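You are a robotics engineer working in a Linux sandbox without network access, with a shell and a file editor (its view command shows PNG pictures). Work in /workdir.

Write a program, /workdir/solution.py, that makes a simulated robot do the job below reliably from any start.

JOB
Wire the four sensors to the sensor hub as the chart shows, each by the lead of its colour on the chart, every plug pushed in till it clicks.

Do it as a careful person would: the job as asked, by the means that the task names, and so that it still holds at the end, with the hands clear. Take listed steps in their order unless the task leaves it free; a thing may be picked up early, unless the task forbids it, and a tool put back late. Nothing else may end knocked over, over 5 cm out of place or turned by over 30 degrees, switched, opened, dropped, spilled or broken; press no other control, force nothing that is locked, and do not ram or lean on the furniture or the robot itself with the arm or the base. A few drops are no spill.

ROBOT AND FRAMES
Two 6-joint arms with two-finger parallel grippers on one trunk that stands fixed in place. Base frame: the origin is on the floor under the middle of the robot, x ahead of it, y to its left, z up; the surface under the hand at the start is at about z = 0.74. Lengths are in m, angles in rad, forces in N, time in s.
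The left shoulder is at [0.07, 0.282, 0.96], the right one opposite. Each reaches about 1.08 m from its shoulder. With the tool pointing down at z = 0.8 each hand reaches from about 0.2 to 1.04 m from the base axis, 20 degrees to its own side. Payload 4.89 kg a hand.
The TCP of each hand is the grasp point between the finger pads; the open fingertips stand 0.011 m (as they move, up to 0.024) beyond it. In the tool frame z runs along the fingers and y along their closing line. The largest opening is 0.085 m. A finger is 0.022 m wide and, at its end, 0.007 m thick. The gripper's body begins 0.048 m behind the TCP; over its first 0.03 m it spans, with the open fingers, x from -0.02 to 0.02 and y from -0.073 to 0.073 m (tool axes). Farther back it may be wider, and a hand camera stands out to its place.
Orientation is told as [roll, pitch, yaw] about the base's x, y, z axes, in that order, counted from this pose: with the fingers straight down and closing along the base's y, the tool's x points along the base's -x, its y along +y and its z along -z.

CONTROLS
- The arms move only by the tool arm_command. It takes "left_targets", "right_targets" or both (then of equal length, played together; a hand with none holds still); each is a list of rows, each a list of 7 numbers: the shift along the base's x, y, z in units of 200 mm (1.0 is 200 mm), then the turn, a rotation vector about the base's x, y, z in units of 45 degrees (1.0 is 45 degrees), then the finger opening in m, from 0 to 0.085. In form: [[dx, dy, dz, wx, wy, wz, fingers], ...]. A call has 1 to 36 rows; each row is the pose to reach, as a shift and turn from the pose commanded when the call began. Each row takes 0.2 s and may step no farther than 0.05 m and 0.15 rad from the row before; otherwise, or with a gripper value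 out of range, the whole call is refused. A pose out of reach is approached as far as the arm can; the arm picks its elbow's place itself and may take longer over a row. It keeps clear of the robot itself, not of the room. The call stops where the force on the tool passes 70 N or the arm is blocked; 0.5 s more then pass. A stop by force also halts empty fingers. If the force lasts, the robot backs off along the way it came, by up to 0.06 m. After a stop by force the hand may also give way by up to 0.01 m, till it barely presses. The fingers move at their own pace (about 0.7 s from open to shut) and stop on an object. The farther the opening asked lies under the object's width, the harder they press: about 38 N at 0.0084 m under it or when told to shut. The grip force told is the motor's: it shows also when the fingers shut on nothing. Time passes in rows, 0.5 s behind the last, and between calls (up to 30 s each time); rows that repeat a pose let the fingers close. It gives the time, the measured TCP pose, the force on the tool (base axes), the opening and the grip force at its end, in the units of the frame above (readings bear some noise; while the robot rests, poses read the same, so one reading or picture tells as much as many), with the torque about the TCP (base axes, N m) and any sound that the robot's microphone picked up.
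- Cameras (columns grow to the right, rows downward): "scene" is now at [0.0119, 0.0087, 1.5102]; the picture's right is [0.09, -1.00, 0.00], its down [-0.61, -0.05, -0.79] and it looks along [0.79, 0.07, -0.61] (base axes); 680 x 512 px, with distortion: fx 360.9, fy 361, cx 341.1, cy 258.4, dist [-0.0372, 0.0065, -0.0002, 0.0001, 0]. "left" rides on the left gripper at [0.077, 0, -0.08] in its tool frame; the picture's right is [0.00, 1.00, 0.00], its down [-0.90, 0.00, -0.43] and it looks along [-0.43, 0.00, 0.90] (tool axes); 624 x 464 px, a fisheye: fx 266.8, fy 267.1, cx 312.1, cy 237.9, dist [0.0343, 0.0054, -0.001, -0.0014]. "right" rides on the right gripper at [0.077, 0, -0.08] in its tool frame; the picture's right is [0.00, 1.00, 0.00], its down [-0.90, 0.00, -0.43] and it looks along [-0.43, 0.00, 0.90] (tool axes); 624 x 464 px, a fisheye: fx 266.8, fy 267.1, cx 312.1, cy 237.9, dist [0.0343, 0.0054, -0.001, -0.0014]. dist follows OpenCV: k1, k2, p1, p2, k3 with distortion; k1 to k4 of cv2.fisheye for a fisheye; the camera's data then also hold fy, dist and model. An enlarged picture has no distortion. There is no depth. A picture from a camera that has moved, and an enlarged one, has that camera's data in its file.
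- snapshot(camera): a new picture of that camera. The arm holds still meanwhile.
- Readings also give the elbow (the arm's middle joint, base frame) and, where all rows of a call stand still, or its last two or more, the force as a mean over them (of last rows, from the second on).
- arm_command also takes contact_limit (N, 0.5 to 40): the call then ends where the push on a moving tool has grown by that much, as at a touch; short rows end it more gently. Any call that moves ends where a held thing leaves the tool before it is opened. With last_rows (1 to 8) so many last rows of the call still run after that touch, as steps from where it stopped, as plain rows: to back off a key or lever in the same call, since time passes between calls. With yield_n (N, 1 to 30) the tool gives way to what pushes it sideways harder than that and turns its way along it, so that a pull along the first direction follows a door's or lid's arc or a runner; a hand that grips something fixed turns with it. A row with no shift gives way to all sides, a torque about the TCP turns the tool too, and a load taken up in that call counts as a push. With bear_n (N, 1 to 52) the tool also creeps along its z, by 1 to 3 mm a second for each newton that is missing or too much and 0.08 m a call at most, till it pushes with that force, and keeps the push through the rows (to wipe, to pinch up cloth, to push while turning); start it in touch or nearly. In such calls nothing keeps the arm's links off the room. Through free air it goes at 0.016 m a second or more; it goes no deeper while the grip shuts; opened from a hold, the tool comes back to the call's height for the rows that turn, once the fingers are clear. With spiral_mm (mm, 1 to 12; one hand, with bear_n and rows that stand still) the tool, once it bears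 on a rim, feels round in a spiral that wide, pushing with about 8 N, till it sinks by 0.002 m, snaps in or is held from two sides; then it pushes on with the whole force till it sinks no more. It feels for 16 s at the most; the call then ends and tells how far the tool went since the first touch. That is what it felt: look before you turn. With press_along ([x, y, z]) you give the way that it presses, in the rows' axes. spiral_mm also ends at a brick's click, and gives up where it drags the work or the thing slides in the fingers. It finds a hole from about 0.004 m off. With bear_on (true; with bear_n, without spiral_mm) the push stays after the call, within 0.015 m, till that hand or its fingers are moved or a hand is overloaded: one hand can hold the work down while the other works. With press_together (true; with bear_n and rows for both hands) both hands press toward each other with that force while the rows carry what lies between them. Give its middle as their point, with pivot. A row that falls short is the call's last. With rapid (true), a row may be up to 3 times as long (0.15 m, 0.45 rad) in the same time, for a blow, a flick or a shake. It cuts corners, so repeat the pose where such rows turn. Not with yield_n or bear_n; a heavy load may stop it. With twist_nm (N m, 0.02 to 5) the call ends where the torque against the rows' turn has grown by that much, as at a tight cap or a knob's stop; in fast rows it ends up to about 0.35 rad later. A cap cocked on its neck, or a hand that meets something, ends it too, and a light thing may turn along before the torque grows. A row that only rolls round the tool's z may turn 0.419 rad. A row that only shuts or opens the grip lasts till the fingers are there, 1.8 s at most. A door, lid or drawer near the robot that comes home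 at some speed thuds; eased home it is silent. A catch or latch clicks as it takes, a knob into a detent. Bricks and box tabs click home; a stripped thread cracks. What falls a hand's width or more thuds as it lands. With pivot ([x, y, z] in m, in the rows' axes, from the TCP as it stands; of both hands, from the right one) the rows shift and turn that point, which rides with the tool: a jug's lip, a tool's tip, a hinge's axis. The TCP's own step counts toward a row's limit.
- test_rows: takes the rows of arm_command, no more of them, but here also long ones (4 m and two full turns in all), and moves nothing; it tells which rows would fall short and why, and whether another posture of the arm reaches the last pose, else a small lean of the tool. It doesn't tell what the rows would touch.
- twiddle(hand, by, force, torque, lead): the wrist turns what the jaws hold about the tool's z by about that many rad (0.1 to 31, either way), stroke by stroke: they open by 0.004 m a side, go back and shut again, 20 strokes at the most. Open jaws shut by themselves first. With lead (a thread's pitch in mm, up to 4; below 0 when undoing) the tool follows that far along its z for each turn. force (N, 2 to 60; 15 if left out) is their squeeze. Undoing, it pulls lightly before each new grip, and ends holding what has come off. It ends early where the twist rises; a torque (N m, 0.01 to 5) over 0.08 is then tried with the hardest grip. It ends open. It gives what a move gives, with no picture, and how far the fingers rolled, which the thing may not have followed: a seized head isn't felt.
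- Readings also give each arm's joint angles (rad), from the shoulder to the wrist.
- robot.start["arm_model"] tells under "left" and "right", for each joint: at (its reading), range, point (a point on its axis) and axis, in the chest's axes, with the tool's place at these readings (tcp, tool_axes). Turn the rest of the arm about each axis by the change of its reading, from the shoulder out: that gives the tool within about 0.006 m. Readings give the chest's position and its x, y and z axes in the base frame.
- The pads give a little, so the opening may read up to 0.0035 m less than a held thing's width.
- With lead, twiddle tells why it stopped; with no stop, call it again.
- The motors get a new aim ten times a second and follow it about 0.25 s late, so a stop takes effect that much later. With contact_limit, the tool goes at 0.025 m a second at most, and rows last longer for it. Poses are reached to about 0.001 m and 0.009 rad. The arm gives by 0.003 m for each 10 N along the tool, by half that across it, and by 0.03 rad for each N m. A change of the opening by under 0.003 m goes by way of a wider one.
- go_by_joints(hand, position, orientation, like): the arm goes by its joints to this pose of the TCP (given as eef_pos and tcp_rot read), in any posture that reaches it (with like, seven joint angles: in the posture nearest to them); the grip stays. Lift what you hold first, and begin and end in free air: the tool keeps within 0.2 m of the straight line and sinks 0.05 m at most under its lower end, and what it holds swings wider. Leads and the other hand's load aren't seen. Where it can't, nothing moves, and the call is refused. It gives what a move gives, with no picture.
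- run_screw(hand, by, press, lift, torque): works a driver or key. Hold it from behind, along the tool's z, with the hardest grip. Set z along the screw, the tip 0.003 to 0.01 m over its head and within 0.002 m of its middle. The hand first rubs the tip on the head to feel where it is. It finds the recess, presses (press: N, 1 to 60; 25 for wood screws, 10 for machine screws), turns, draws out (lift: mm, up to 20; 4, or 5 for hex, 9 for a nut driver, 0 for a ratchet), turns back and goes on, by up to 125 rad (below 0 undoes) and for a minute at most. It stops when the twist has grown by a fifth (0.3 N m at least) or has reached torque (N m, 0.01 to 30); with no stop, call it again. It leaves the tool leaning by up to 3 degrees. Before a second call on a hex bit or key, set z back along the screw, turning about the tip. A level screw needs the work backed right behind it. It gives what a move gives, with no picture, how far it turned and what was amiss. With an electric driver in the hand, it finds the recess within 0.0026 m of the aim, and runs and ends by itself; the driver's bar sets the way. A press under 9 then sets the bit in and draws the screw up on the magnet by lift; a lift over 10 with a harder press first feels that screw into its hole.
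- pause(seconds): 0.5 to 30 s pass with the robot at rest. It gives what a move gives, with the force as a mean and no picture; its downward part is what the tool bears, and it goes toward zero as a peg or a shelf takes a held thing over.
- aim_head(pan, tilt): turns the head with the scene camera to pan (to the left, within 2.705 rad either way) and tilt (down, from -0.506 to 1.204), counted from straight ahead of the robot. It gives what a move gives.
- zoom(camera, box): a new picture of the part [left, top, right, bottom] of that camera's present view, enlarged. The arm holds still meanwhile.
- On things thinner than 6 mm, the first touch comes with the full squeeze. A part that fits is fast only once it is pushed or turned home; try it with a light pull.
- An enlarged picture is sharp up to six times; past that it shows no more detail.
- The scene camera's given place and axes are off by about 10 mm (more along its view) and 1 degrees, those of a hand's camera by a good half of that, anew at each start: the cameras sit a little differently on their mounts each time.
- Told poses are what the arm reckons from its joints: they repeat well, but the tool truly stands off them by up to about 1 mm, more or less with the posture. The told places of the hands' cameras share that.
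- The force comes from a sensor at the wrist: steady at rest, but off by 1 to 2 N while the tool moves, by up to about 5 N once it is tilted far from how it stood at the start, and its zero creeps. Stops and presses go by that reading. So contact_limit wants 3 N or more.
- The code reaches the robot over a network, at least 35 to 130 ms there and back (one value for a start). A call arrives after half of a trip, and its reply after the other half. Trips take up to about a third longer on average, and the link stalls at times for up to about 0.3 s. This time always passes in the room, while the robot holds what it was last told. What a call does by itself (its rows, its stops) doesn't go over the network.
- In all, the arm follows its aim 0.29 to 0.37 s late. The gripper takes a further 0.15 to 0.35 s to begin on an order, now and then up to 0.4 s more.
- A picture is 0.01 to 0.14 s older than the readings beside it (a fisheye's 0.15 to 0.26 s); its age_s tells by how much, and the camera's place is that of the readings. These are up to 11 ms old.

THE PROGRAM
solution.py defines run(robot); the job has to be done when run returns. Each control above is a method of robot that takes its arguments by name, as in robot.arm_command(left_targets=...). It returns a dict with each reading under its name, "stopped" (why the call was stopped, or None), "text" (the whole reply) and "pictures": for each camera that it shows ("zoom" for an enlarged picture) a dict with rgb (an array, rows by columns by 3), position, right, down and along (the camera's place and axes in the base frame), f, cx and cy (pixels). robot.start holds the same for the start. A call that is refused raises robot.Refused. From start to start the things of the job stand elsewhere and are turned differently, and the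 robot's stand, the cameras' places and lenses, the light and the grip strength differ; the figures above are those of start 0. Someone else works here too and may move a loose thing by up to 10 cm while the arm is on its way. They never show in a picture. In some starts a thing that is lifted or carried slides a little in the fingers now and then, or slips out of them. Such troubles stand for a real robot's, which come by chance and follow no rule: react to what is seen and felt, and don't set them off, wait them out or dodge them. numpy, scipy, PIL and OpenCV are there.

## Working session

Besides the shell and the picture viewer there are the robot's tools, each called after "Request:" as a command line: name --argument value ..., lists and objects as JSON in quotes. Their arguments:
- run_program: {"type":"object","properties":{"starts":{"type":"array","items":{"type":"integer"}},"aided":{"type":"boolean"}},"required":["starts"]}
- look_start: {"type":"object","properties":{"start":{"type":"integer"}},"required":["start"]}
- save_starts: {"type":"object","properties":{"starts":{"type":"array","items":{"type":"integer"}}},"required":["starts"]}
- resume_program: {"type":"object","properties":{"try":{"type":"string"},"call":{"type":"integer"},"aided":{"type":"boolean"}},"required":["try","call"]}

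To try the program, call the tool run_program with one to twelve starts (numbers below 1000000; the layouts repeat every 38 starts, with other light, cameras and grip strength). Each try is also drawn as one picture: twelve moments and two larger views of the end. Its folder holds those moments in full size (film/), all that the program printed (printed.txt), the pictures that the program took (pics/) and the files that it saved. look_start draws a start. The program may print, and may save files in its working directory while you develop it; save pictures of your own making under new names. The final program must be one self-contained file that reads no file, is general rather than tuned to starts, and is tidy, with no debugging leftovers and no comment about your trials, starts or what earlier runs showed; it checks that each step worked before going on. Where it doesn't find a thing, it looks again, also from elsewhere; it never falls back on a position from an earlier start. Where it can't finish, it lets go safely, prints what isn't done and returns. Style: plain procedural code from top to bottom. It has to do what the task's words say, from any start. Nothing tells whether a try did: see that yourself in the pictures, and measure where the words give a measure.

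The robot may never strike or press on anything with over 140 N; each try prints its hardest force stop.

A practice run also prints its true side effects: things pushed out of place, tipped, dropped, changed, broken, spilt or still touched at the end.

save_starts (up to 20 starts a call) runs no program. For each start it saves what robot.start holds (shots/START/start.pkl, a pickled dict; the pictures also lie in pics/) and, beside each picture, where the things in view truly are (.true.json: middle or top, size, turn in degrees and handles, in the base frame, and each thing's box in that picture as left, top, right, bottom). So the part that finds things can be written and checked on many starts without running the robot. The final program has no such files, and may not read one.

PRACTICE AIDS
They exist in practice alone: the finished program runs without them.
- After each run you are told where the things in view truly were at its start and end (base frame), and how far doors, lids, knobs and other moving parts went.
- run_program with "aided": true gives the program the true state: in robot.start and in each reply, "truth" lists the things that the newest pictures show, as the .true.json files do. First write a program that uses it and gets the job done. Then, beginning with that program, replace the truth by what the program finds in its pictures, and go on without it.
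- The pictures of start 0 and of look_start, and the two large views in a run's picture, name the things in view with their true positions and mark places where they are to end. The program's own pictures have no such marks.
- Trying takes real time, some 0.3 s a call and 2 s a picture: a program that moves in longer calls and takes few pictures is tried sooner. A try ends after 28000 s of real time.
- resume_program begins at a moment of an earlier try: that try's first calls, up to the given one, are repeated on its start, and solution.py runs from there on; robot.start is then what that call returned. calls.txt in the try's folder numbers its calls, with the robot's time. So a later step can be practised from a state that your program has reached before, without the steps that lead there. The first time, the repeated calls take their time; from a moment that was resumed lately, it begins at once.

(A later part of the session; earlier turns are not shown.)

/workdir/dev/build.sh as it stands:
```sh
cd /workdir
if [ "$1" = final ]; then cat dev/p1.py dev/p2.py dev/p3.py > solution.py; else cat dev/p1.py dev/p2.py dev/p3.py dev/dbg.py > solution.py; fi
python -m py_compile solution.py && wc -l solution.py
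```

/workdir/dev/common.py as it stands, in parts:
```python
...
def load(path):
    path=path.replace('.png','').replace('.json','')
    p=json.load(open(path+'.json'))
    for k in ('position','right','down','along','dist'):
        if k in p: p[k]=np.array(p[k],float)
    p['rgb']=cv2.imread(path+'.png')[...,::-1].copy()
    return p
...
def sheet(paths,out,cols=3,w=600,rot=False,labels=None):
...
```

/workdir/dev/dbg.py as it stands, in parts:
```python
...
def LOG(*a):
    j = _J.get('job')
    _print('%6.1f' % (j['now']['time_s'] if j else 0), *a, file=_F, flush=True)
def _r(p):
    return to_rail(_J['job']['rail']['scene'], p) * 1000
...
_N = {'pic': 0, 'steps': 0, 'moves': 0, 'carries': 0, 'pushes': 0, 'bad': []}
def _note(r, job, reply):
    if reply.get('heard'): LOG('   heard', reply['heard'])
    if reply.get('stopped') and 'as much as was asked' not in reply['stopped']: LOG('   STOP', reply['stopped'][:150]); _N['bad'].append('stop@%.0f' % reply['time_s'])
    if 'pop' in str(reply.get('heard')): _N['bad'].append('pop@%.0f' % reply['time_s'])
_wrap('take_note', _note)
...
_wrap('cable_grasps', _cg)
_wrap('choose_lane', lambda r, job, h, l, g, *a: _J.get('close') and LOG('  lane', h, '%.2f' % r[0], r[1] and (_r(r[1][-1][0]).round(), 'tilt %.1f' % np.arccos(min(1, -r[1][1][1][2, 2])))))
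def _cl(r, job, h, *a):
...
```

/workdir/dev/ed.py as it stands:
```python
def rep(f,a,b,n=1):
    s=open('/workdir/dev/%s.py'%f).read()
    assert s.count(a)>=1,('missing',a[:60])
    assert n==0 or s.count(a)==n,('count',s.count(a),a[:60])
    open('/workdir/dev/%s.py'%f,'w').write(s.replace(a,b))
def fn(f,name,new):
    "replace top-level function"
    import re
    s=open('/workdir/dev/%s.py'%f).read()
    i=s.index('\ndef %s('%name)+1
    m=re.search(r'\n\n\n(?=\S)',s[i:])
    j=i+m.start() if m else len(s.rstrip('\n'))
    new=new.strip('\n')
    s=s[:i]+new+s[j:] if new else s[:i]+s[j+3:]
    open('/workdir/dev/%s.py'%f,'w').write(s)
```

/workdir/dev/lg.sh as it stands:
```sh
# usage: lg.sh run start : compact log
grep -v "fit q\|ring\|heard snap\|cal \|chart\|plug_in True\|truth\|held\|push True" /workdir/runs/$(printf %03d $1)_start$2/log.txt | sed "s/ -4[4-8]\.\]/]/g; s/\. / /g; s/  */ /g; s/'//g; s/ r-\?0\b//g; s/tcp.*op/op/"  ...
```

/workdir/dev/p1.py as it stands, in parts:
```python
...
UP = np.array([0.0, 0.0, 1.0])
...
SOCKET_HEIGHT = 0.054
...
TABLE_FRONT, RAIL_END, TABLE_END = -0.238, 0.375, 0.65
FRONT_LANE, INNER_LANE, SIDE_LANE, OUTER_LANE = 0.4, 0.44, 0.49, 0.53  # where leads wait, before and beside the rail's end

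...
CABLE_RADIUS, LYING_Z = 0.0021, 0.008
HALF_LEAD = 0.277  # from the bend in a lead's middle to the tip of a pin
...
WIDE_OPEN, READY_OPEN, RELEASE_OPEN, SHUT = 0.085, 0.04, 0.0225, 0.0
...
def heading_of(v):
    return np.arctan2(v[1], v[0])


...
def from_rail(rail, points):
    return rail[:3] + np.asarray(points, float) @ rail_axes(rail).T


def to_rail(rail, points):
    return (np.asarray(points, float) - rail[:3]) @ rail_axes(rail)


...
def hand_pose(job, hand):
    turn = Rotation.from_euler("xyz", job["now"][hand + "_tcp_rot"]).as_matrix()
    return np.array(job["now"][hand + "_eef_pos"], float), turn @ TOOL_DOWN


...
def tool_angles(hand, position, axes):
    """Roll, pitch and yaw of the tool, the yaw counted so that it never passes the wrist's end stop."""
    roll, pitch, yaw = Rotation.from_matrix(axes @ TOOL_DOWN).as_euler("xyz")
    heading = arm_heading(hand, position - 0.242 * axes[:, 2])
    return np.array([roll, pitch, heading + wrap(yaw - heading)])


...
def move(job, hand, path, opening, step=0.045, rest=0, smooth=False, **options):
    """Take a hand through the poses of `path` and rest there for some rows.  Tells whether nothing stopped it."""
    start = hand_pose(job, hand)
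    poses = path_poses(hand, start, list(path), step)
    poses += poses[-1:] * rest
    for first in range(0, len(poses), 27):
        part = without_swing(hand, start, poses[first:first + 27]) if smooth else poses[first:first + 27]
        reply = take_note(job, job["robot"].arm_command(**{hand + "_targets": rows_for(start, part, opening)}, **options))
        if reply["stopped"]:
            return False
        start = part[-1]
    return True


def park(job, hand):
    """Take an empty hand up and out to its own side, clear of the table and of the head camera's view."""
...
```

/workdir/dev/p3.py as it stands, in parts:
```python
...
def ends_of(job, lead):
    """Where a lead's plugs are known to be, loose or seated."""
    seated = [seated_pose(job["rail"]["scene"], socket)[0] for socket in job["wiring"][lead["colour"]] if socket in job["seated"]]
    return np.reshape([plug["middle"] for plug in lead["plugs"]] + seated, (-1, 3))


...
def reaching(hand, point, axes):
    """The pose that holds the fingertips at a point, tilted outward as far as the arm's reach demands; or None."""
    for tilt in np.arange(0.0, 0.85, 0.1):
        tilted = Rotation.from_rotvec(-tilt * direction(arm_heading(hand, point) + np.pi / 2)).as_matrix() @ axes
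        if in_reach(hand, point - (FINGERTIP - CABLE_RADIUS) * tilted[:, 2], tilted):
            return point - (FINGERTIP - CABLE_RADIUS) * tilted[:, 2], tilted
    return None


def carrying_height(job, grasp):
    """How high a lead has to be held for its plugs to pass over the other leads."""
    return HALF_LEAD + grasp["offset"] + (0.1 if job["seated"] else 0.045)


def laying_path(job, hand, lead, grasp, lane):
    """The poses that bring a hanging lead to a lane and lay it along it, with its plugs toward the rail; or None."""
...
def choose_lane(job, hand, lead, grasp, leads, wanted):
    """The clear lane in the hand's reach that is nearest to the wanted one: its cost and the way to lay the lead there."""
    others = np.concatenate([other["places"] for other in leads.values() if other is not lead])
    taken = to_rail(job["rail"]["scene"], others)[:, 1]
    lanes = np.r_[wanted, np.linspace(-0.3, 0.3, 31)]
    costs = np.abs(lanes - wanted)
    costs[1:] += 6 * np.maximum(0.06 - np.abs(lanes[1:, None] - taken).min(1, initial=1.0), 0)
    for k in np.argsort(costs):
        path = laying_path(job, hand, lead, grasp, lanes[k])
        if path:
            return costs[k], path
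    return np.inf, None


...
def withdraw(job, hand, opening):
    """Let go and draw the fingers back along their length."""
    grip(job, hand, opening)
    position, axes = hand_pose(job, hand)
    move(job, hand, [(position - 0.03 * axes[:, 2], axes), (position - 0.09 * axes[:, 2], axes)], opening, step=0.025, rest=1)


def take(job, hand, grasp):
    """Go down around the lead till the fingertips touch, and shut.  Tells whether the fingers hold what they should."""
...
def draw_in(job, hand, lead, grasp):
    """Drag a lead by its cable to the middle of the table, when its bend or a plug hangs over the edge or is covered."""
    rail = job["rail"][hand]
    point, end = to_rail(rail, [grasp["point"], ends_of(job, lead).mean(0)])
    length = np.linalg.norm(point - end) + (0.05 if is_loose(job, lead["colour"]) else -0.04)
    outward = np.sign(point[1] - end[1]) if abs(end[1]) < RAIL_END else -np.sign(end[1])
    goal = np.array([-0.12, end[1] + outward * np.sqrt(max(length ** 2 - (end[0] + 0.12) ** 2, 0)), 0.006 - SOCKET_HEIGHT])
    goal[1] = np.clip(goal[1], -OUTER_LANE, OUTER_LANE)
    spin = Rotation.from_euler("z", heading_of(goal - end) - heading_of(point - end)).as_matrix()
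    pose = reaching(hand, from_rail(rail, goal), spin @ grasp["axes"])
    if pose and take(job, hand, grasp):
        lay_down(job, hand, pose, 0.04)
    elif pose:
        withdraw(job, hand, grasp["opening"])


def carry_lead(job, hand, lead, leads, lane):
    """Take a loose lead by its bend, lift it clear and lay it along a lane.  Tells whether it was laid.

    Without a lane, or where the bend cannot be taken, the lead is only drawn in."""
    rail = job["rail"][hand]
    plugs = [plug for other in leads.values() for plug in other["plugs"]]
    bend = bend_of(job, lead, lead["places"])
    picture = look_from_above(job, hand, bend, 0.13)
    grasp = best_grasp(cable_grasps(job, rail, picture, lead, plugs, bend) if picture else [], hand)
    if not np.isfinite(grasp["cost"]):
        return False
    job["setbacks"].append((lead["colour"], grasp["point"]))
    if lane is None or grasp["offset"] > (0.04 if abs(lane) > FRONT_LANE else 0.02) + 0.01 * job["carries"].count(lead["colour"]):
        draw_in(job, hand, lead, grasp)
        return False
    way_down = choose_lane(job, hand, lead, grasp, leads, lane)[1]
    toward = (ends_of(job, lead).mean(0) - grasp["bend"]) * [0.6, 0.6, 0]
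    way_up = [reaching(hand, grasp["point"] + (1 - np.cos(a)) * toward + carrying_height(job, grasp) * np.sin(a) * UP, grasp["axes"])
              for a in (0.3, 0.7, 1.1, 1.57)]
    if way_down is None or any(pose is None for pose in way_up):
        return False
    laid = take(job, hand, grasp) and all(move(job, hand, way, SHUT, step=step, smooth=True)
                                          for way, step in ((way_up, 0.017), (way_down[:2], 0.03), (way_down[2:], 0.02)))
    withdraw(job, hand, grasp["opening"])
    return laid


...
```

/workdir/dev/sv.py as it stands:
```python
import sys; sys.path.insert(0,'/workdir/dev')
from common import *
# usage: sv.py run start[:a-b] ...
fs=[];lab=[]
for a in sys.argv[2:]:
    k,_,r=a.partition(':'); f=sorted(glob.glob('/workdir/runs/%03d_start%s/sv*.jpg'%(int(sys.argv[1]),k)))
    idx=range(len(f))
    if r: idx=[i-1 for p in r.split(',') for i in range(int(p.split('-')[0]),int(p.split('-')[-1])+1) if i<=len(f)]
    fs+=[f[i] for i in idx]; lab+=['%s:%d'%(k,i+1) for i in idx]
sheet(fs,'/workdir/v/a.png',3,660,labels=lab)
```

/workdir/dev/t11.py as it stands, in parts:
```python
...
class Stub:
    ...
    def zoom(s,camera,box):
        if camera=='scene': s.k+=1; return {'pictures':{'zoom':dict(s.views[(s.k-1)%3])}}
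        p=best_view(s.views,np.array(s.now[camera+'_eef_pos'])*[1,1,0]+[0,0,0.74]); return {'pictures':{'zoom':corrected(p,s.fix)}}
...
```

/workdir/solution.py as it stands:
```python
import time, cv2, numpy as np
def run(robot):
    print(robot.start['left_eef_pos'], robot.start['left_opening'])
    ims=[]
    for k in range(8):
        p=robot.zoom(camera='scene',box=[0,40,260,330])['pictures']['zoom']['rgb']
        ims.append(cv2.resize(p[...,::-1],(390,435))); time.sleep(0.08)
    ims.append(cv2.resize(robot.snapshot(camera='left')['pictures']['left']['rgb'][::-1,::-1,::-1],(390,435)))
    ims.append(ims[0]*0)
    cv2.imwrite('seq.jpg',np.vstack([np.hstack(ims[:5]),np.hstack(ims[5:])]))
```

View /workdir/runs/016_start54/seq.jpg

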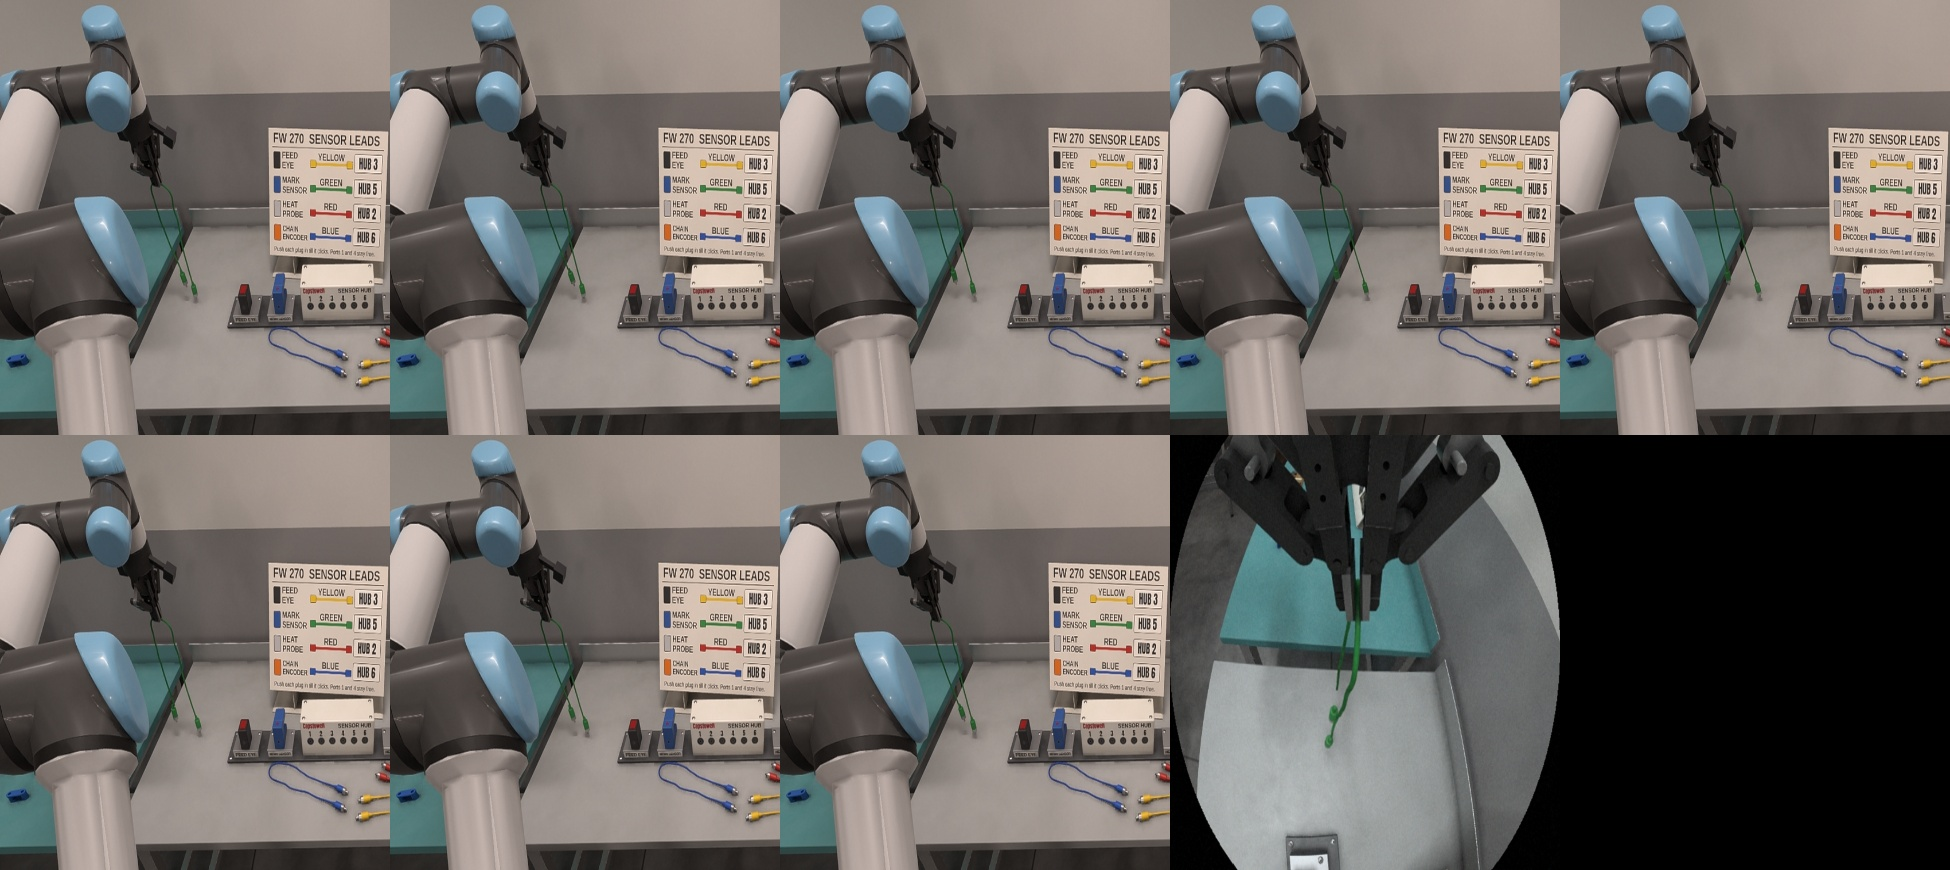

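```bash
cd /workdir && sed -n 35,40p runs/015_start54/calls.txt && cat > dev/mkx.py <<'E'
import sys,pickle,numpy as np
# usage: mkx.py run start step body.py  -> solution.py = p1+p2+p3+job+body
run,k,n,body=int(sys.argv[1]),sys.argv[2],int(sys.argv[3]),sys.argv[4]
job=pickle.load(open('/workdir/runs/%03d_start%s/job%02d.pkl'%(run,k,n),'rb'))
src=''.join(open('/workdir/dev/%s.py'%f).read() for f in ('p1','p2','p3'))
src+='\nimport pickle,time\nJOB=pickle.loads(%r)\n'%pickle.dumps(job)+open(body).read()
open('/workdir/solution.py','w').write(src); compile(src,'s','exec')
E
cat > dev/x2.py <<'E'
np.set_printoptions(precision=0,suppress=True,linewidth=200)
def swing(job,colour,tag,n=7):
    P=[]
    for k in range(n):
        T=job['robot'].snapshot(camera='scene')['truth']
        q=[to_rail(job['rail']['scene'],t['centre'])*1000 for t in T if t['name'].startswith(colour+' plug')]
        if len(q)==2: P.append(sorted(q,key=lambda p:p[2]))
        if n>1: time.sleep(0.04)
    P=np.array(P); print(tag,len(P),*([P.mean(0).round().tolist(),'p-p',np.ptp(P,axis=0)[:,:2].round().tolist()] if len(P) else []))
def run(robot):
    job=dict(JOB,robot=robot,now=robot.start,sounds=[]); hand='left'; rail=job['rail'][hand]
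    p,ax=hand_pose(job,hand); point=p+0.021*ax[:,2]
    ends=np.array([[0.671,0.134,0.748],[0.718,0.144,0.748]])
    grasp={'point':point,'bend':point,'offset':0.003,'axes':ax}; lead={'colour':'green','plugs':[{'middle':e} for e in ends]}
    down=laying_path(job,hand,lead,grasp,0.53)
    along=(ends.mean(0)-point)*[1,1,0]
    if VAR==0:
        move(job,hand,[reaching(hand,point+(1-np.cos(a))*0.6*along+0.325*np.sin(a)*UP,ax) for a in (0.3,0.7,1.1,1.57)],SHUT,step=0.017,smooth=True)
    else:
        move(job,hand,[reaching(hand,point+(1-np.cos(a))*along+0.21*np.sin(a)*UP,ax) for a in (0.4,0.8,1.2,1.57)],SHUT,step=0.02,smooth=True)
        move(job,hand,[reaching(hand,point+along+0.325*UP,ax)],SHUT,step=0.0045,smooth=True)
    swing(job,'green','lifted')
    move(job,hand,down[:2],SHUT,step=0.03,smooth=True)
    swing(job,'green','carried')
    move(job,hand,down[2:],SHUT,step=0.02,smooth=True)
    withdraw(job,hand,0.018); park(job,hand)
    swing(job,'green','laid',1)
VAR=0
E
python dev/mkx.py 15 54 1 dev/x2.py
```

```text
35 57.7 s arm_command
36 59.7 s arm_command
37 60.6 s arm_command
38 62.1 s arm_command
39 69.2 s arm_command
40 75.8 s arm_command
```

Request:
resume_program --try "015_start54" --call 38 --aided true

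```text
start 54: the program ran to its end; ended at 92 s after 21 calls; force stops 0; side effects: none; picture: runs/018_start54/film.png
truly, at the start (base frame, m): yellow lead middle [0.729, -0.176, 0.744]; yellow plug middle [0.678, -0.029, 0.748], turned 11.0 degrees; yellow plug middle [0.726, -0.037, 0.748], turned 8.0 degrees; green lead middle [0.712, 0.284, 0.743]; green plug middle [0.671, 0.134, 0.748], turned 172.0 degrees; green plug middle [0.718, 0.144, 0.748], turned 172.0 degrees; red lead middle [0.751, -0.24, 0.746]; red plug middle [0.792, -0.094, 0.748], turned -29.0 degrees; red plug middle [0.822, -0.116, 0.748], turned -28.0 degrees; blue lead middle [0.79, 0.173, 0.743]; blue plug middle [0.707, 0.042, 0.748], turned 156.0 degrees; blue plug middle [0.755, 0.037, 0.748], turned -24.0 degrees
truly, at the end (base frame, m): yellow lead middle [0.729, -0.176, 0.744]; yellow plug middle [0.678, -0.029, 0.748], turned 11.0 degrees; yellow plug middle [0.726, -0.037, 0.748], turned 8.0 degrees; green lead middle [0.756, 0.587, 0.743]; green plug middle [0.914, 0.553, 0.748], turned -85.0 degrees; green plug middle [0.885, 0.669, 0.748], turned 101.0 degrees; red lead middle [0.751, -0.24, 0.746]; red plug middle [0.792, -0.094, 0.748], turned -29.0 degrees; red plug middle [0.822, -0.116, 0.748], turned -28.0 degrees; blue lead middle [0.79, 0.173, 0.743]; blue plug middle [0.707, 0.042, 0.748], turned 156.0 degrees; blue plug middle [0.755, 0.037, 0.748], turned -24.0 degrees
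lifted 7 [[-182.0, 200.0, 7.0], [-120.0, 187.0, 32.0]] p-p [[25.0, 102.0], [16.0, 74.0]]
carried 7 [[90.0, 506.0, -17.0], [97.0, 565.0, 16.0]] p-p [[14.0, 37.0], [6.0, 34.0]]
laid 1 [[49.0, 503.0, -46.0], [20.0, 619.0, -46.0]] p-p [[0.0, 0.0], [0.0, 0.0]]
```

```bash
cd /workdir && sed -i 's/^VAR=0/VAR=1/' dev/x2.py && python dev/mkx.py 15 54 1 dev/x2.py
```

```text
(no output)
```

Request:
resume_program --try "015_start54" --call 38 --aided true

```text
start 54: the program ran to its end; ended at 99 s after 22 calls; force stops 0; side effects: none; picture: runs/019_start54/film.png
truly, at the start (base frame, m): yellow lead middle [0.729, -0.176, 0.744]; yellow plug middle [0.678, -0.029, 0.748], turned 11.0 degrees; yellow plug middle [0.726, -0.037, 0.748], turned 8.0 degrees; green lead middle [0.712, 0.284, 0.743]; green plug middle [0.671, 0.134, 0.748], turned 172.0 degrees; green plug middle [0.718, 0.144, 0.748], turned 172.0 degrees; red lead middle [0.751, -0.24, 0.746]; red plug middle [0.792, -0.094, 0.748], turned -29.0 degrees; red plug middle [0.822, -0.116, 0.748], turned -28.0 degrees; blue lead middle [0.79, 0.173, 0.743]; blue plug middle [0.707, 0.042, 0.748], turned 156.0 degrees; blue plug middle [0.755, 0.037, 0.748], turned -24.0 degrees
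truly, at the end (base frame, m): yellow lead middle [0.729, -0.176, 0.744]; yellow plug middle [0.678, -0.029, 0.748], turned 11.0 degrees; yellow plug middle [0.726, -0.037, 0.748], turned 8.0 degrees; green lead middle [0.757, 0.582, 0.743]; green plug middle [0.913, 0.561, 0.748], turned -84.0 degrees; green plug middle [0.892, 0.626, 0.748], turned 88.0 degrees; red lead middle [0.751, -0.24, 0.746]; red plug middle [0.792, -0.094, 0.748], turned -29.0 degrees; red plug middle [0.822, -0.116, 0.748], turned -28.0 degrees; blue lead middle [0.79, 0.173, 0.743]; blue plug middle [0.707, 0.042, 0.748], turned 156.0 degrees; blue plug middle [0.755, 0.037, 0.748], turned -24.0 degrees
lifted 7 [[-199.0, 97.0, 5.0], [-139.0, 79.0, 31.0]] p-p [[5.0, 44.0], [11.0, 9.0]]
carried 7 [[90.0, 506.0, -18.0], [97.0, 569.0, 15.0]] p-p [[3.0, 19.0], [3.0, 9.0]]
laid 1 [[48.0, 511.0, -46.0], [27.0, 576.0, -46.0]] p-p [[0.0, 0.0], [0.0, 0.0]]
```

```bash
cd /workdir && awk '$2>190 && $2<225' runs/015_start54/calls.txt && cat > solution.py <<'E'
import numpy as np
def run(robot):
    s=robot.start
    print(s['right_eef_pos'], s['right_tcp_rot'], s['right_opening'], s['right_joint angles'], s.get('text','')[:400])
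E
```

```text
82 191.2 s arm_command
83 192.2 s arm_command
84 193.5 s arm_command
85 200.6 s arm_command
86 204.5 s arm_command
87 209.0 s arm_command
88 211.6 s arm_command
89 216.7 s arm_command
90 218.0 s arm_command
91 219.9 s arm_command
92 224.2 s arm_command
93 224.3 s zoom
94 224.4 s zoom
95 224.6 s zoom
```

Request:
resume_program --try "015_start54" --call 86

```text
start 54: the program ran to its end; ended at 205 s after 0 calls; force stops 0; side effects: sl green a on the floor; sl green b on the floor; sl yellow lead is still touched; picture: runs/020_start54/film.png
truly, at the start (base frame, m): yellow lead middle [0.729, -0.176, 0.744]; yellow plug middle [0.678, -0.029, 0.748], turned 11.0 degrees; yellow plug middle [0.726, -0.037, 0.748], turned 8.0 degrees; green lead middle [0.712, 0.284, 0.743]; green plug middle [0.671, 0.134, 0.748], turned 172.0 degrees; green plug middle [0.718, 0.144, 0.748], turned 172.0 degrees; red lead middle [0.751, -0.24, 0.746]; red plug middle [0.792, -0.094, 0.748], turned -29.0 degrees; red plug middle [0.822, -0.116, 0.748], turned -28.0 degrees; blue lead middle [0.79, 0.173, 0.743]; blue plug middle [0.707, 0.042, 0.748], turned 156.0 degrees; blue plug middle [0.755, 0.037, 0.748], turned -24.0 degrees
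truly, at the end (base frame, m): yellow lead middle [0.746, -0.032, 0.957]; yellow plug middle [0.744, -0.067, 0.808], turned 12.0 degrees; yellow plug middle [0.734, -0.006, 0.814], turned 13.0 degrees; green lead middle [0.856, 0.672, 0.12]; green plug middle [0.971, 0.767, 0.014], turned 138.0 degrees; green plug middle [0.885, 0.629, 0.013], turned 138.0 degrees; red lead middle [0.753, -0.484, 0.743]; red plug middle [0.904, -0.429, 0.748], turned 91.0 degrees; red plug middle [0.892, -0.513, 0.748], turned 97.0 degrees; blue lead middle [0.754, 0.542, 0.743]; blue plug middle [0.908, 0.509, 0.748], turned -87.0 degrees; blue plug middle [0.892, 0.567, 0.748], turned 87.0 degrees
[0.7523, -0.0227, 1.0874] [-0.124, -0.087, -1.349] 0.0037 [0.374, 1.065, 0.0, 0.045, 0.974, 1.639, 1.731] time_s: 204.5
left_eef_pos: [0.4003, 0.5395, 1.0297]
left_tcp_rot: [0.004, 0.005, 0.002]
left_wrist_force: [0.5, -0.7, -0.4]
left_moment: [0.11, 0.06, 0.01]
left_opening: 0.0396
left_finger_force: 0.0
left_joint angles: [-0.716, -0.353, 0.0, 2.147, 1.794, 1.576, -0.714]
left_elbow: [-0.0461, 0.3188, 1.3589]
right_eef_pos: [0.7523, -0.0227, 1.0874]
right_tcp_rot: [-0.124, -0.087, -1.349]
right_wris
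```

```bash
cd /workdir && cat > solution.py <<'E'
def run(robot):
    s=robot.start
    print([k for k in s if not k.startswith(('left','right'))], s['stopped']); print(s['text'][380:])
    import numpy as np
    m=s['arm_model']['right'] if 'arm_model' in s else None
    print(m)
E
```

```text
(no output)
```

Request:
resume_program --try "015_start54" --call 86

```text
start 54: the program ran to its end; ended at 205 s after 0 calls; force stops 0; side effects: sl green a on the floor; sl green b on the floor; sl yellow lead is still touched; picture: runs/021_start54/film.png
truly, at the start (base frame, m): yellow lead middle [0.729, -0.176, 0.744]; yellow plug middle [0.678, -0.029, 0.748], turned 11.0 degrees; yellow plug middle [0.726, -0.037, 0.748], turned 8.0 degrees; green lead middle [0.712, 0.284, 0.743]; green plug middle [0.671, 0.134, 0.748], turned 172.0 degrees; green plug middle [0.718, 0.144, 0.748], turned 172.0 degrees; red lead middle [0.751, -0.24, 0.746]; red plug middle [0.792, -0.094, 0.748], turned -29.0 degrees; red plug middle [0.822, -0.116, 0.748], turned -28.0 degrees; blue lead middle [0.79, 0.173, 0.743]; blue plug middle [0.707, 0.042, 0.748], turned 156.0 degrees; blue plug middle [0.755, 0.037, 0.748], turned -24.0 degrees
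truly, at the end (base frame, m): yellow lead middle [0.746, -0.032, 0.957]; yellow plug middle [0.744, -0.067, 0.808], turned 12.0 degrees; yellow plug middle [0.734, -0.006, 0.814], turned 13.0 degrees; green lead middle [0.856, 0.672, 0.12]; green plug middle [0.885, 0.629, 0.013], turned 138.0 degrees; red lead middle [0.753, -0.484, 0.743]; red plug middle [0.904, -0.429, 0.748], turned 91.0 degrees; red plug middle [0.892, -0.513, 0.748], turned 97.0 degrees; blue lead middle [0.754, 0.542, 0.743]; blue plug middle [0.908, 0.509, 0.748], turned -87.0 degrees; blue plug middle [0.892, 0.567, 0.748], turned 87.0 degrees
['stopped', 'text', 'time_s', 'chest position', 'chest axes', 'head pan, tilt', 'pictures', 'arm_model'] None
, -1.349]
right_wrist_force: [-1.3, -0.3, 0.2]
right_moment: [0.07, -0.16, 0.02]
right_opening: 0.0037
right_finger_force: 30.1
right_joint angles: [0.374, 1.065, 0.0, 0.045, 0.974, 1.639, 1.731]
right_elbow: [0.404, -0.2778, 1.1659]
right hand out of reach, approached as far as the arm can: row 16 (row 16: joint 3 at its end (1 is at the shoulder); short by 0.011 m and 0.122 rad)
right joints allow a turn about the tool's z of: [1.222, -4.712]
chest position: [-0.0001, 0.0, 0.9598]
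chest axes: [[1.0, 0.0001, 0.0], [-0.0001, 1.0, 0.0], [0.0, 0.0, 1.0]]
head pan, tilt: [0.0, 0.721]
{'at': [0.16546, 0.11659, 0.0, 1.71426, 1.83225, 1.57184, 0.16598], 'range': [[-2.96706, 2.96706], [-1.65806, 1.95477], [0.0, 0.0], [0.03491, 2.86234], [-1.15192, 4.76475], [-2.96706, 2.96706], [-3.05433, 3.05433]], 'point': [[0.06, -0.42, 0.0], [0.0373, -0.2839, 0.0], [0.0373, -0.2839, 0.0], [0.1076, -0.405, 0.4221], [0.4813, -0.3425, 0.3214], [0.4603, -0.2173, 0.3214], [0.5591, -0.2009, 0.2215]], 'axis': [[0.0, 0.0, 1.0], [-0.1648, 0.9863, 0.0], [0.0, 0.0, 0.0], [-0.1648, 0.9863, 0.0], [0.1648, -0.9863, 0.0], [-0.9863, -0.1648, -0.0015], [0.0016, -0.0007, -1.0]], 'slides': [False, False, False, False, False, False, False], 'tcp': [0.5594, -0.201, 0.0795], 'tool_axes': [[-1.0, 0.0005, -0.0016], [0.0005, 1.0, -0.0007], [0.0016, -0.0007, -1.0]]}
```

```bash
cd /workdir && cat > /tmp/e.py <<'E'
import sys; sys.path.insert(0,'/workdir/dev')
from ed import *
rep('p1','0.4, 0.44, 0.49, 0.53','0.4, 0.44, 0.49, 0.52')
rep('p1','''Tells whether nothing stopped it."""''','''Tells whether it got there."""''')
rep('p1','''        if reply["stopped"]:
            return False
        start = part[-1]
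''','''        start = part[-1]
        if reply["stopped"] or np.linalg.norm(hand_pose(job, hand)[0] - start[0]) > 0.02:
            return False
''')
rep('p3','np.arange(0.0, 0.85, 0.1)','np.arange(0.0, 0.85, 0.05)')
fn('p3','carrying_height','')
fn('p3','laying_path','''
def carrying_path(job, hand, lead, grasp, lane):
    """The stages, each with its length of step, that lift a lead by its bend and lay it along a lane; or None.

    The hand arcs over the plugs, lifts them slowly so that they do not swing, carries them, and lets them touch down
    pointing at the rail while it draws back and keeps the cable taut."""
    rail = job["rail"][hand]
    hang = HALF_LEAD + grasp["offset"]
    along = (ends_of(job, lead).mean(0) - grasp["bend"]) * [1, 1, 0]
    lifted = grasp["point"] + along + (hang + (0.1 if job["seated"] else 0.05)) * UP
    arrived = np.r_[from_rail(rail, [-0.1, lane, 0])[:2], lifted[2]]
    turned = Rotation.from_euler("z", rail[3] - heading_of(along)).as_matrix() @ grasp["axes"]
    spin = tool_angles(hand, arrived, turned)[2] - tool_angles(hand, lifted, grasp["axes"])[2]
    landing = 0.075 if abs(lane) > (FRONT_LANE + INNER_LANE) / 2 else -0.035
    arc = [grasp["point"] + (1 - np.cos(a)) * along + (0.21 - grasp["offset"]) * np.sin(a) * UP for a in (0.4, 0.8, 1.2, 1.57)]
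    slope = [from_rail(rail, [landing - hang * back, lane, hang * up + CABLE_RADIUS - SOCKET_HEIGHT])
             for back, up in ((0.0, 1.12), (0.0, 1.0), (0.3, 0.92), (0.52, 0.84), (0.86, 0.5), (1.0, 0.12), (1.03, 0.025))]
    stages = [([(point, 0.0) for point in arc], 0.02), ([(lifted, 0.0)], 0.004),
              ([(lifted + share * (arrived - lifted), share * spin) for share in np.linspace(0.2, 1, 5)] + [(slope[0], spin)], 0.025),
              ([(point, spin) for point in slope[1:4]], 0.008), ([(point, spin) for point in slope[4:]], 0.02)]
    stages = [([reaching(hand, point, Rotation.from_euler("z", turn).as_matrix() @ grasp["axes"]) for point, turn in way], step)
              for way, step in stages]
    return None if any(pose is None for path, _ in stages for pose in path) else stages
''')
rep('p3','''        path = laying_path(job, hand, lead, grasp, lanes[k])
        if path:
            return costs[k], path
''','''        stages = carrying_path(job, hand, lead, grasp, lanes[k])
        if stages:
            return costs[k], stages
''')
rep('p3','its cost and the way to lay the lead there','its cost and the way to carry the lead there')
s=open('/workdir/dev/p3.py').read()
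i=s.index('    way_down = choose_lane('); j=s.index('    withdraw(job, hand, grasp["opening"])\n    return laid')
s=s[:i]+'''    stages = choose_lane(job, hand, lead, grasp, leads, lane)[1]
    if stages is None:
        return False
    laid = take(job, hand, grasp)
    for path, step in stages:
        if laid:
            move(job, hand, path, SHUT, step=step, smooth=True)
            laid = job["now"][hand + "_opening"] > 0.001
'''+s[j:]
open('/workdir/dev/p3.py','w').write(s)
rep('dbg',"r[1] and (_r(r[1][-1][0]).round(), 'tilt %.1f' % np.arccos(min(1, -r[1][1][1][2, 2])))","r[1] and (_r(r[1][-1][0][-1][0]).round(), 'tilt %.1f' % np.arccos(min(1, -r[1][2][0][-1][1][2, 2])))")
rep('dbg',"    if 'pop' in str","    if 'out of reach' in reply.get('text', ''): LOG('   REACH', reply['text'].split('out of reach')[1][30:150]); _N['bad'].append('reach@%.0f' % reply['time_s'])\n    if 'thud' in str(reply.get('heard')): _N['bad'].append('thud@%.0f' % reply['time_s'])\n    if 'pop' in str")
E
python /tmp/e.py; sed -i "s/os.system(\"grep/os.system(r\"grep/" dev/t11.py; sh dev/build.sh; time python dev/t11.py 15 54:1,4 45:3 | grep -v "cable\|take"; sh dev/lg.sh 15 45 | grep -A5 "carry yellow"; awk '$2>130 && $2<165' runs/015_start45/calls.txt; python dev/sv.py 15 45:1,3 41:1 42:1 44:1 48:1 50:1 52:1,2,3 67:1,2,3 73:1 75:1
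```

```text
1417 solution.py
   4.6 under {'yellow': ['red']}
   4.6 ===== 54 1
   4.6  carry green to 0.52
   7.5   lane left 0.00 (array([-214.,  521.,  -23.]), 'tilt 0.3')
  51.5  carried True left
   4.6 ===== 54 4
   4.6  carry yellow to 0.16
   8.1   lane right 0.00 (array([-323.,  163.,  -23.]), 'tilt 0.6')
  50.9  carried True right
   4.6 under {'red': ['yellow']}
   4.6 ===== 45 3
   4.6  carry yellow to 0.16
   7.1   lane right 0.00 (array([-325.,  165.,  -23.]), 'tilt 0.1')
  49.5  carried True right
{'pic': 0, 'steps': 3, 'moves': 0, 'carries': 3, 'pushes': 0, 'bad': []}
 128.5 carry yellow to 0.16
 133.3 cable [-164 -320 -52.] (array([-180., -312., -52.]), array([-177., -312., -52.]), move c1.13 t-277 w18 lean-0 roll0 h-15, off 3)
 133.3 lane right 0.00 (array([-323., 165., -23.]), tilt 0.2)
 139.9 take True short 4.9 op 3.0
 162.8 carried True right
 166.6 under {red: [yellow]}
63 133.3 s arm_command
64 133.4 s zoom
65 136.0 s arm_command
66 137.7 s arm_command
67 138.6 s arm_command
68 139.9 s arm_command
69 146.9 s arm_command
70 152.2 s arm_command
71 159.7 s arm_command
72 160.9 s arm_command
73 162.8 s arm_command
real	0m7.120s
user	0m6.441s
sys	0m0.974s
```

View /workdir/v/a.png

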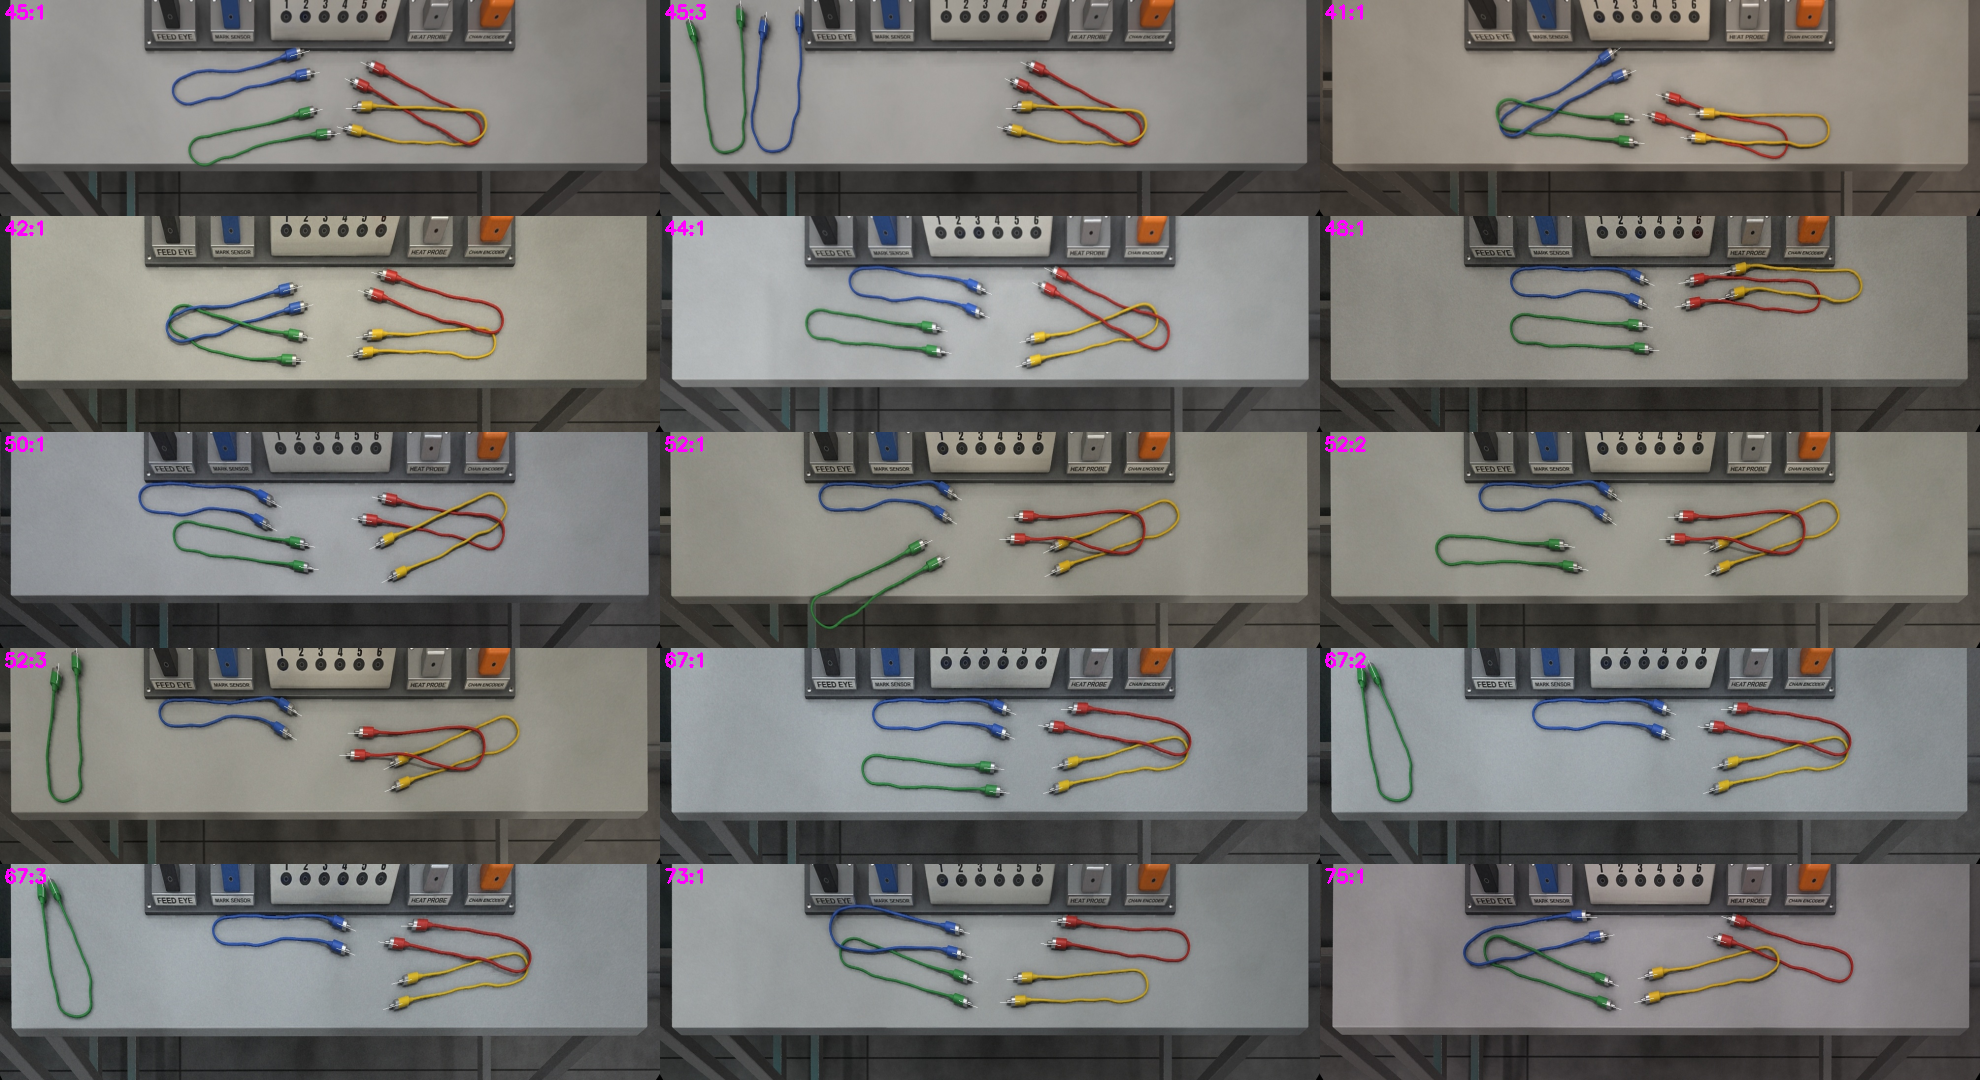

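```bash
cd /workdir && cat > dev/x3.py <<'E'
np.set_printoptions(precision=0,suppress=True,linewidth=200)
IMS=[]
def show(job,tag):
    r=job['robot'].snapshot(camera='scene'); T=r['truth']
    print(tag,[(t['name'][0]+t['name'].split()[1][0],(to_rail(job['rail']['scene'],t['centre'])*1000).round().astype(int).tolist()) for t in T if t['name'].split()[0] in ('red','yellow')])
    IMS.append(cv2.resize(job['robot'].zoom(camera='scene',box=[300,110,520,390])['pictures']['zoom']['rgb'][...,::-1],(396,504)))
def run(robot):
    job=dict(JOB,robot=robot,now=robot.start,sounds=[]); hand='right'; rail=job['rail'][hand]
    p,ax=hand_pose(job,hand); point=p+0.021*ax[:,2]
    ends=np.array([[0.636,-0.149,0.748],[0.684,-0.168,0.748]])
    grasp={'point':point,'bend':point,'offset':0.003,'axes':ax}; lead={'colour':'yellow','plugs':[{'middle':e} for e in ends]}
    st=carrying_path(job,hand,lead,grasp,0.16)
    move(job,hand,st[0][0][:2],SHUT,step=0.02,smooth=True); show(job,'half')
    move(job,hand,st[0][0][2:],SHUT,step=0.02,smooth=True); show(job,'arc')
    move(job,hand,st[1][0],SHUT,step=0.004,smooth=True); show(job,'lifted')
    p,ax=hand_pose(job,hand)
    for dz in (0.08,0.16):
        move(job,hand,[(p+dz*UP,ax)],SHUT,step=0.01,smooth=True); show(job,'high')
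    cv2.imwrite('seq.jpg',np.hstack(IMS))
E
python dev/mkx.py 15 45 3 dev/x3.py
```

```text
(no output)
```

Request:
resume_program --try "015_start45" --call 68 --aided true

```text
start 45: the program ran to its end; ended at 168 s after 16 calls; force stops 0; side effects: sl yellow lead is still touched; picture: runs/022_start45/film.png
truly, at the start (base frame, m): yellow lead middle [0.647, -0.303, 0.745]; yellow plug middle [0.636, -0.149, 0.748], turned -14.0 degrees; yellow plug middle [0.684, -0.168, 0.748], turned -152.0 degrees; green lead middle [0.619, 0.075, 0.743]; green plug middle [0.629, -0.085, 0.748], turned 7.0 degrees; green plug middle [0.672, -0.05, 0.748], turned 14.0 degrees; red lead middle [0.678, -0.308, 0.744]; red plug middle [0.728, -0.162, 0.748], turned 155.0 degrees; red plug middle [0.762, -0.195, 0.748], turned 156.0 degrees; blue lead middle [0.738, 0.109, 0.743]; blue plug middle [0.749, -0.044, 0.748], turned -171.0 degrees; blue plug middle [0.79, -0.024, 0.748], turned 17.0 degrees
truly, at the end (base frame, m): yellow lead middle [0.657, -0.157, 1.134]; yellow plug middle [0.623, -0.143, 0.986], turned -105.0 degrees; yellow plug middle [0.691, -0.161, 0.991], turned -105.0 degrees; green lead middle [0.706, 0.437, 0.743]; green plug middle [0.866, 0.402, 0.748], turned -88.0 degrees; green plug middle [0.835, 0.5, 0.748], turned -76.0 degrees; red lead middle [0.6, -0.194, 0.741]; red plug middle [0.728, -0.11, 0.748], turned -68.0 degrees; red plug middle [0.75, -0.194, 0.748], turned -82.0 degrees; blue lead middle [0.704, 0.332, 0.743]; blue plug middle [0.854, 0.285, 0.748], turned -88.0 degrees; blue plug middle [0.843, 0.356, 0.748], turned 81.0 degrees
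half [('yl', [-168, -182, 20]), ('yp', [-182, -65, -46]), ('yp', [-131, -67, -44]), ('rl', [-186, -166, -47]), ('rp', [-78, -59, -46]), ('rp', [-55, -105, -46])]
arc [('yl', [-166, -95, 73]), ('yp', [-183, -59, -41]), ('yp', [-132, -58, -39]), ('rl', [-196, -142, -35]), ('rp', [-77, -57, -43]), ('rp', [-53, -107, -46])]
lifted [('yl', [-159, -62, 180]), ('yp', [-197, -58, 32]), ('yp', [-123, -73, 37]), ('rl', [-215, -95, -53]), ('rp', [-87, -11, -46]), ('rp', [-65, -95, -46])]
high [('yl', [-161, -64, 260]), ('yp', [-202, -57, 112]), ('yp', [-131, -79, 117]), ('rl', [-215, -95, -53]), ('rp', [-87, -11, -46]), ('rp', [-65, -95, -46])]
high [('yl', [-158, -59, 340]), ('yp', [-195, -48, 192]), ('yp', [-124, -66, 197]), ('rl', [-215, -95, -53]), ('rp', [-87, -11, -46]), ('rp', [-65, -95, -46])]
```

```bash
cd /workdir && python -c "
import cv2,numpy as np
a=cv2.imread('runs/022_start45/seq.jpg'); b=cv2.imread('runs/015_start45/cl03.jpg'); b=cv2.resize(b,(int(b.shape[1]*504/b.shape[0]),504))
cv2.imwrite('v/a.png',np.hstack([b,a[:,:396*3]]))"
```

```text
(no output)
```

View /workdir/v/a.png

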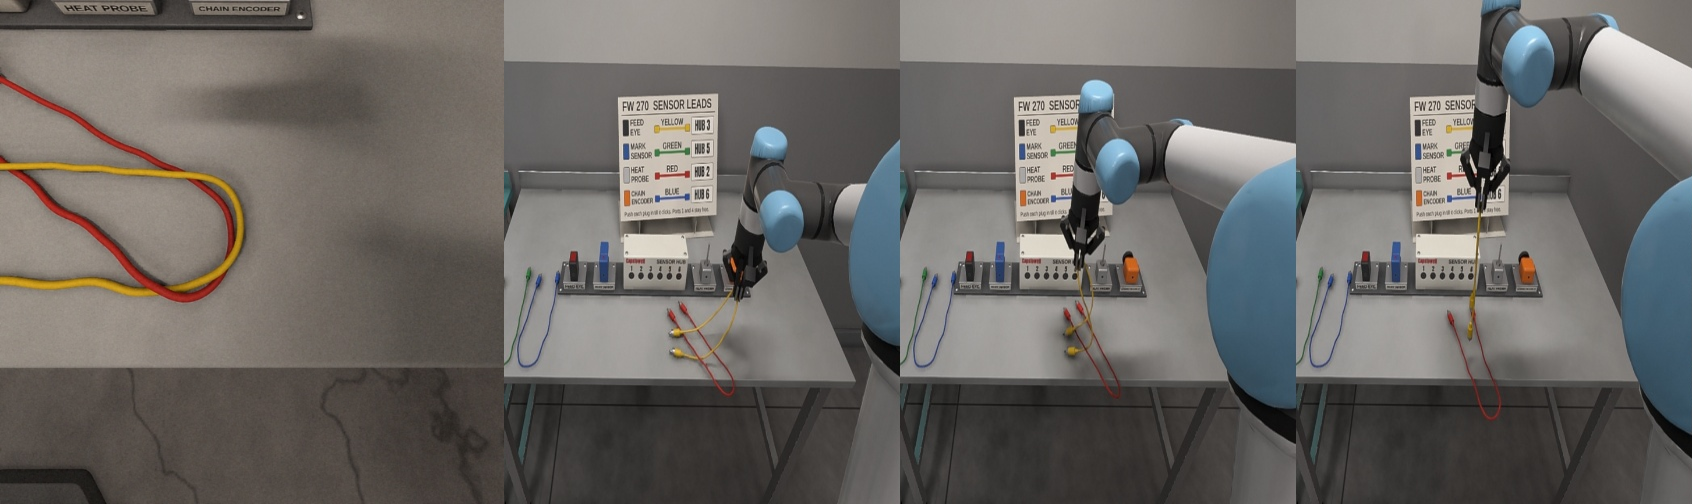

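```bash
cd /workdir && sh dev/lg.sh 15 48 150 | grep -B2 -A8 "take False" | grep -v "under\|SURVEY"; sh dev/lg.sh 15 67 150 | grep -B3 -A8 "take False" | grep -v "under\|SURVEY"; python -c "
import sys; sys.path.insert(0,'dev')
from common import *
sheet(['runs/015_start48/cl10.jpg','runs/015_start48/cl11.jpg','runs/015_start67/cl02.jpg'],'v/a.png',3,500)"
```

```text
 390.6 choose (red [ 6 -484 ] h20, right, heat probe)
 397.3 close (red [ 7 -485 ] h21 r2, PROPER c0.61 t0 w22 lean13 roll0 h21)
 402.2 take False short 11.6 op 21.6
 408.0 choose (red [ -11 -518 ] h32, right, heat probe)
 413.5 close (red [ -12 -519 ] h34 r2, PROPER c0.13 t0 w28 lean13 roll0 h34)
 421.3 take True short 2.4 op 15.1
 439.9 choose (red [ 5 -448 ] h-35, right, hub 2)
 89.7 carry red to -0.53
 95.1 cable [-109 -408 -52.] (array([-113., -403., -53.]), array([-107., -403., -53.]), move c1.17 t-277 w18 lean-0 roll0 h-10, off 6)
 95.1 lane right 0.00 (array([-217., -529., -24.]), tilt 0.3)
 99.4 take False short 5.8 op 18.0
 102.3 carried False right
 105.3 carry red to -0.53
 110.7 cable [-102 -410 -52.] (array([-118., -402., -53.]), array([-130., -357., -53.]), move c1.20 t-277 w18 lean-0 roll0 h-110, off 47)
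 110.7 lane right 0.00 (array([-259., -530., -23.]), tilt 0.4)
 120.0 take True short 1.9 op 2.7
 147.7 carried True right
```

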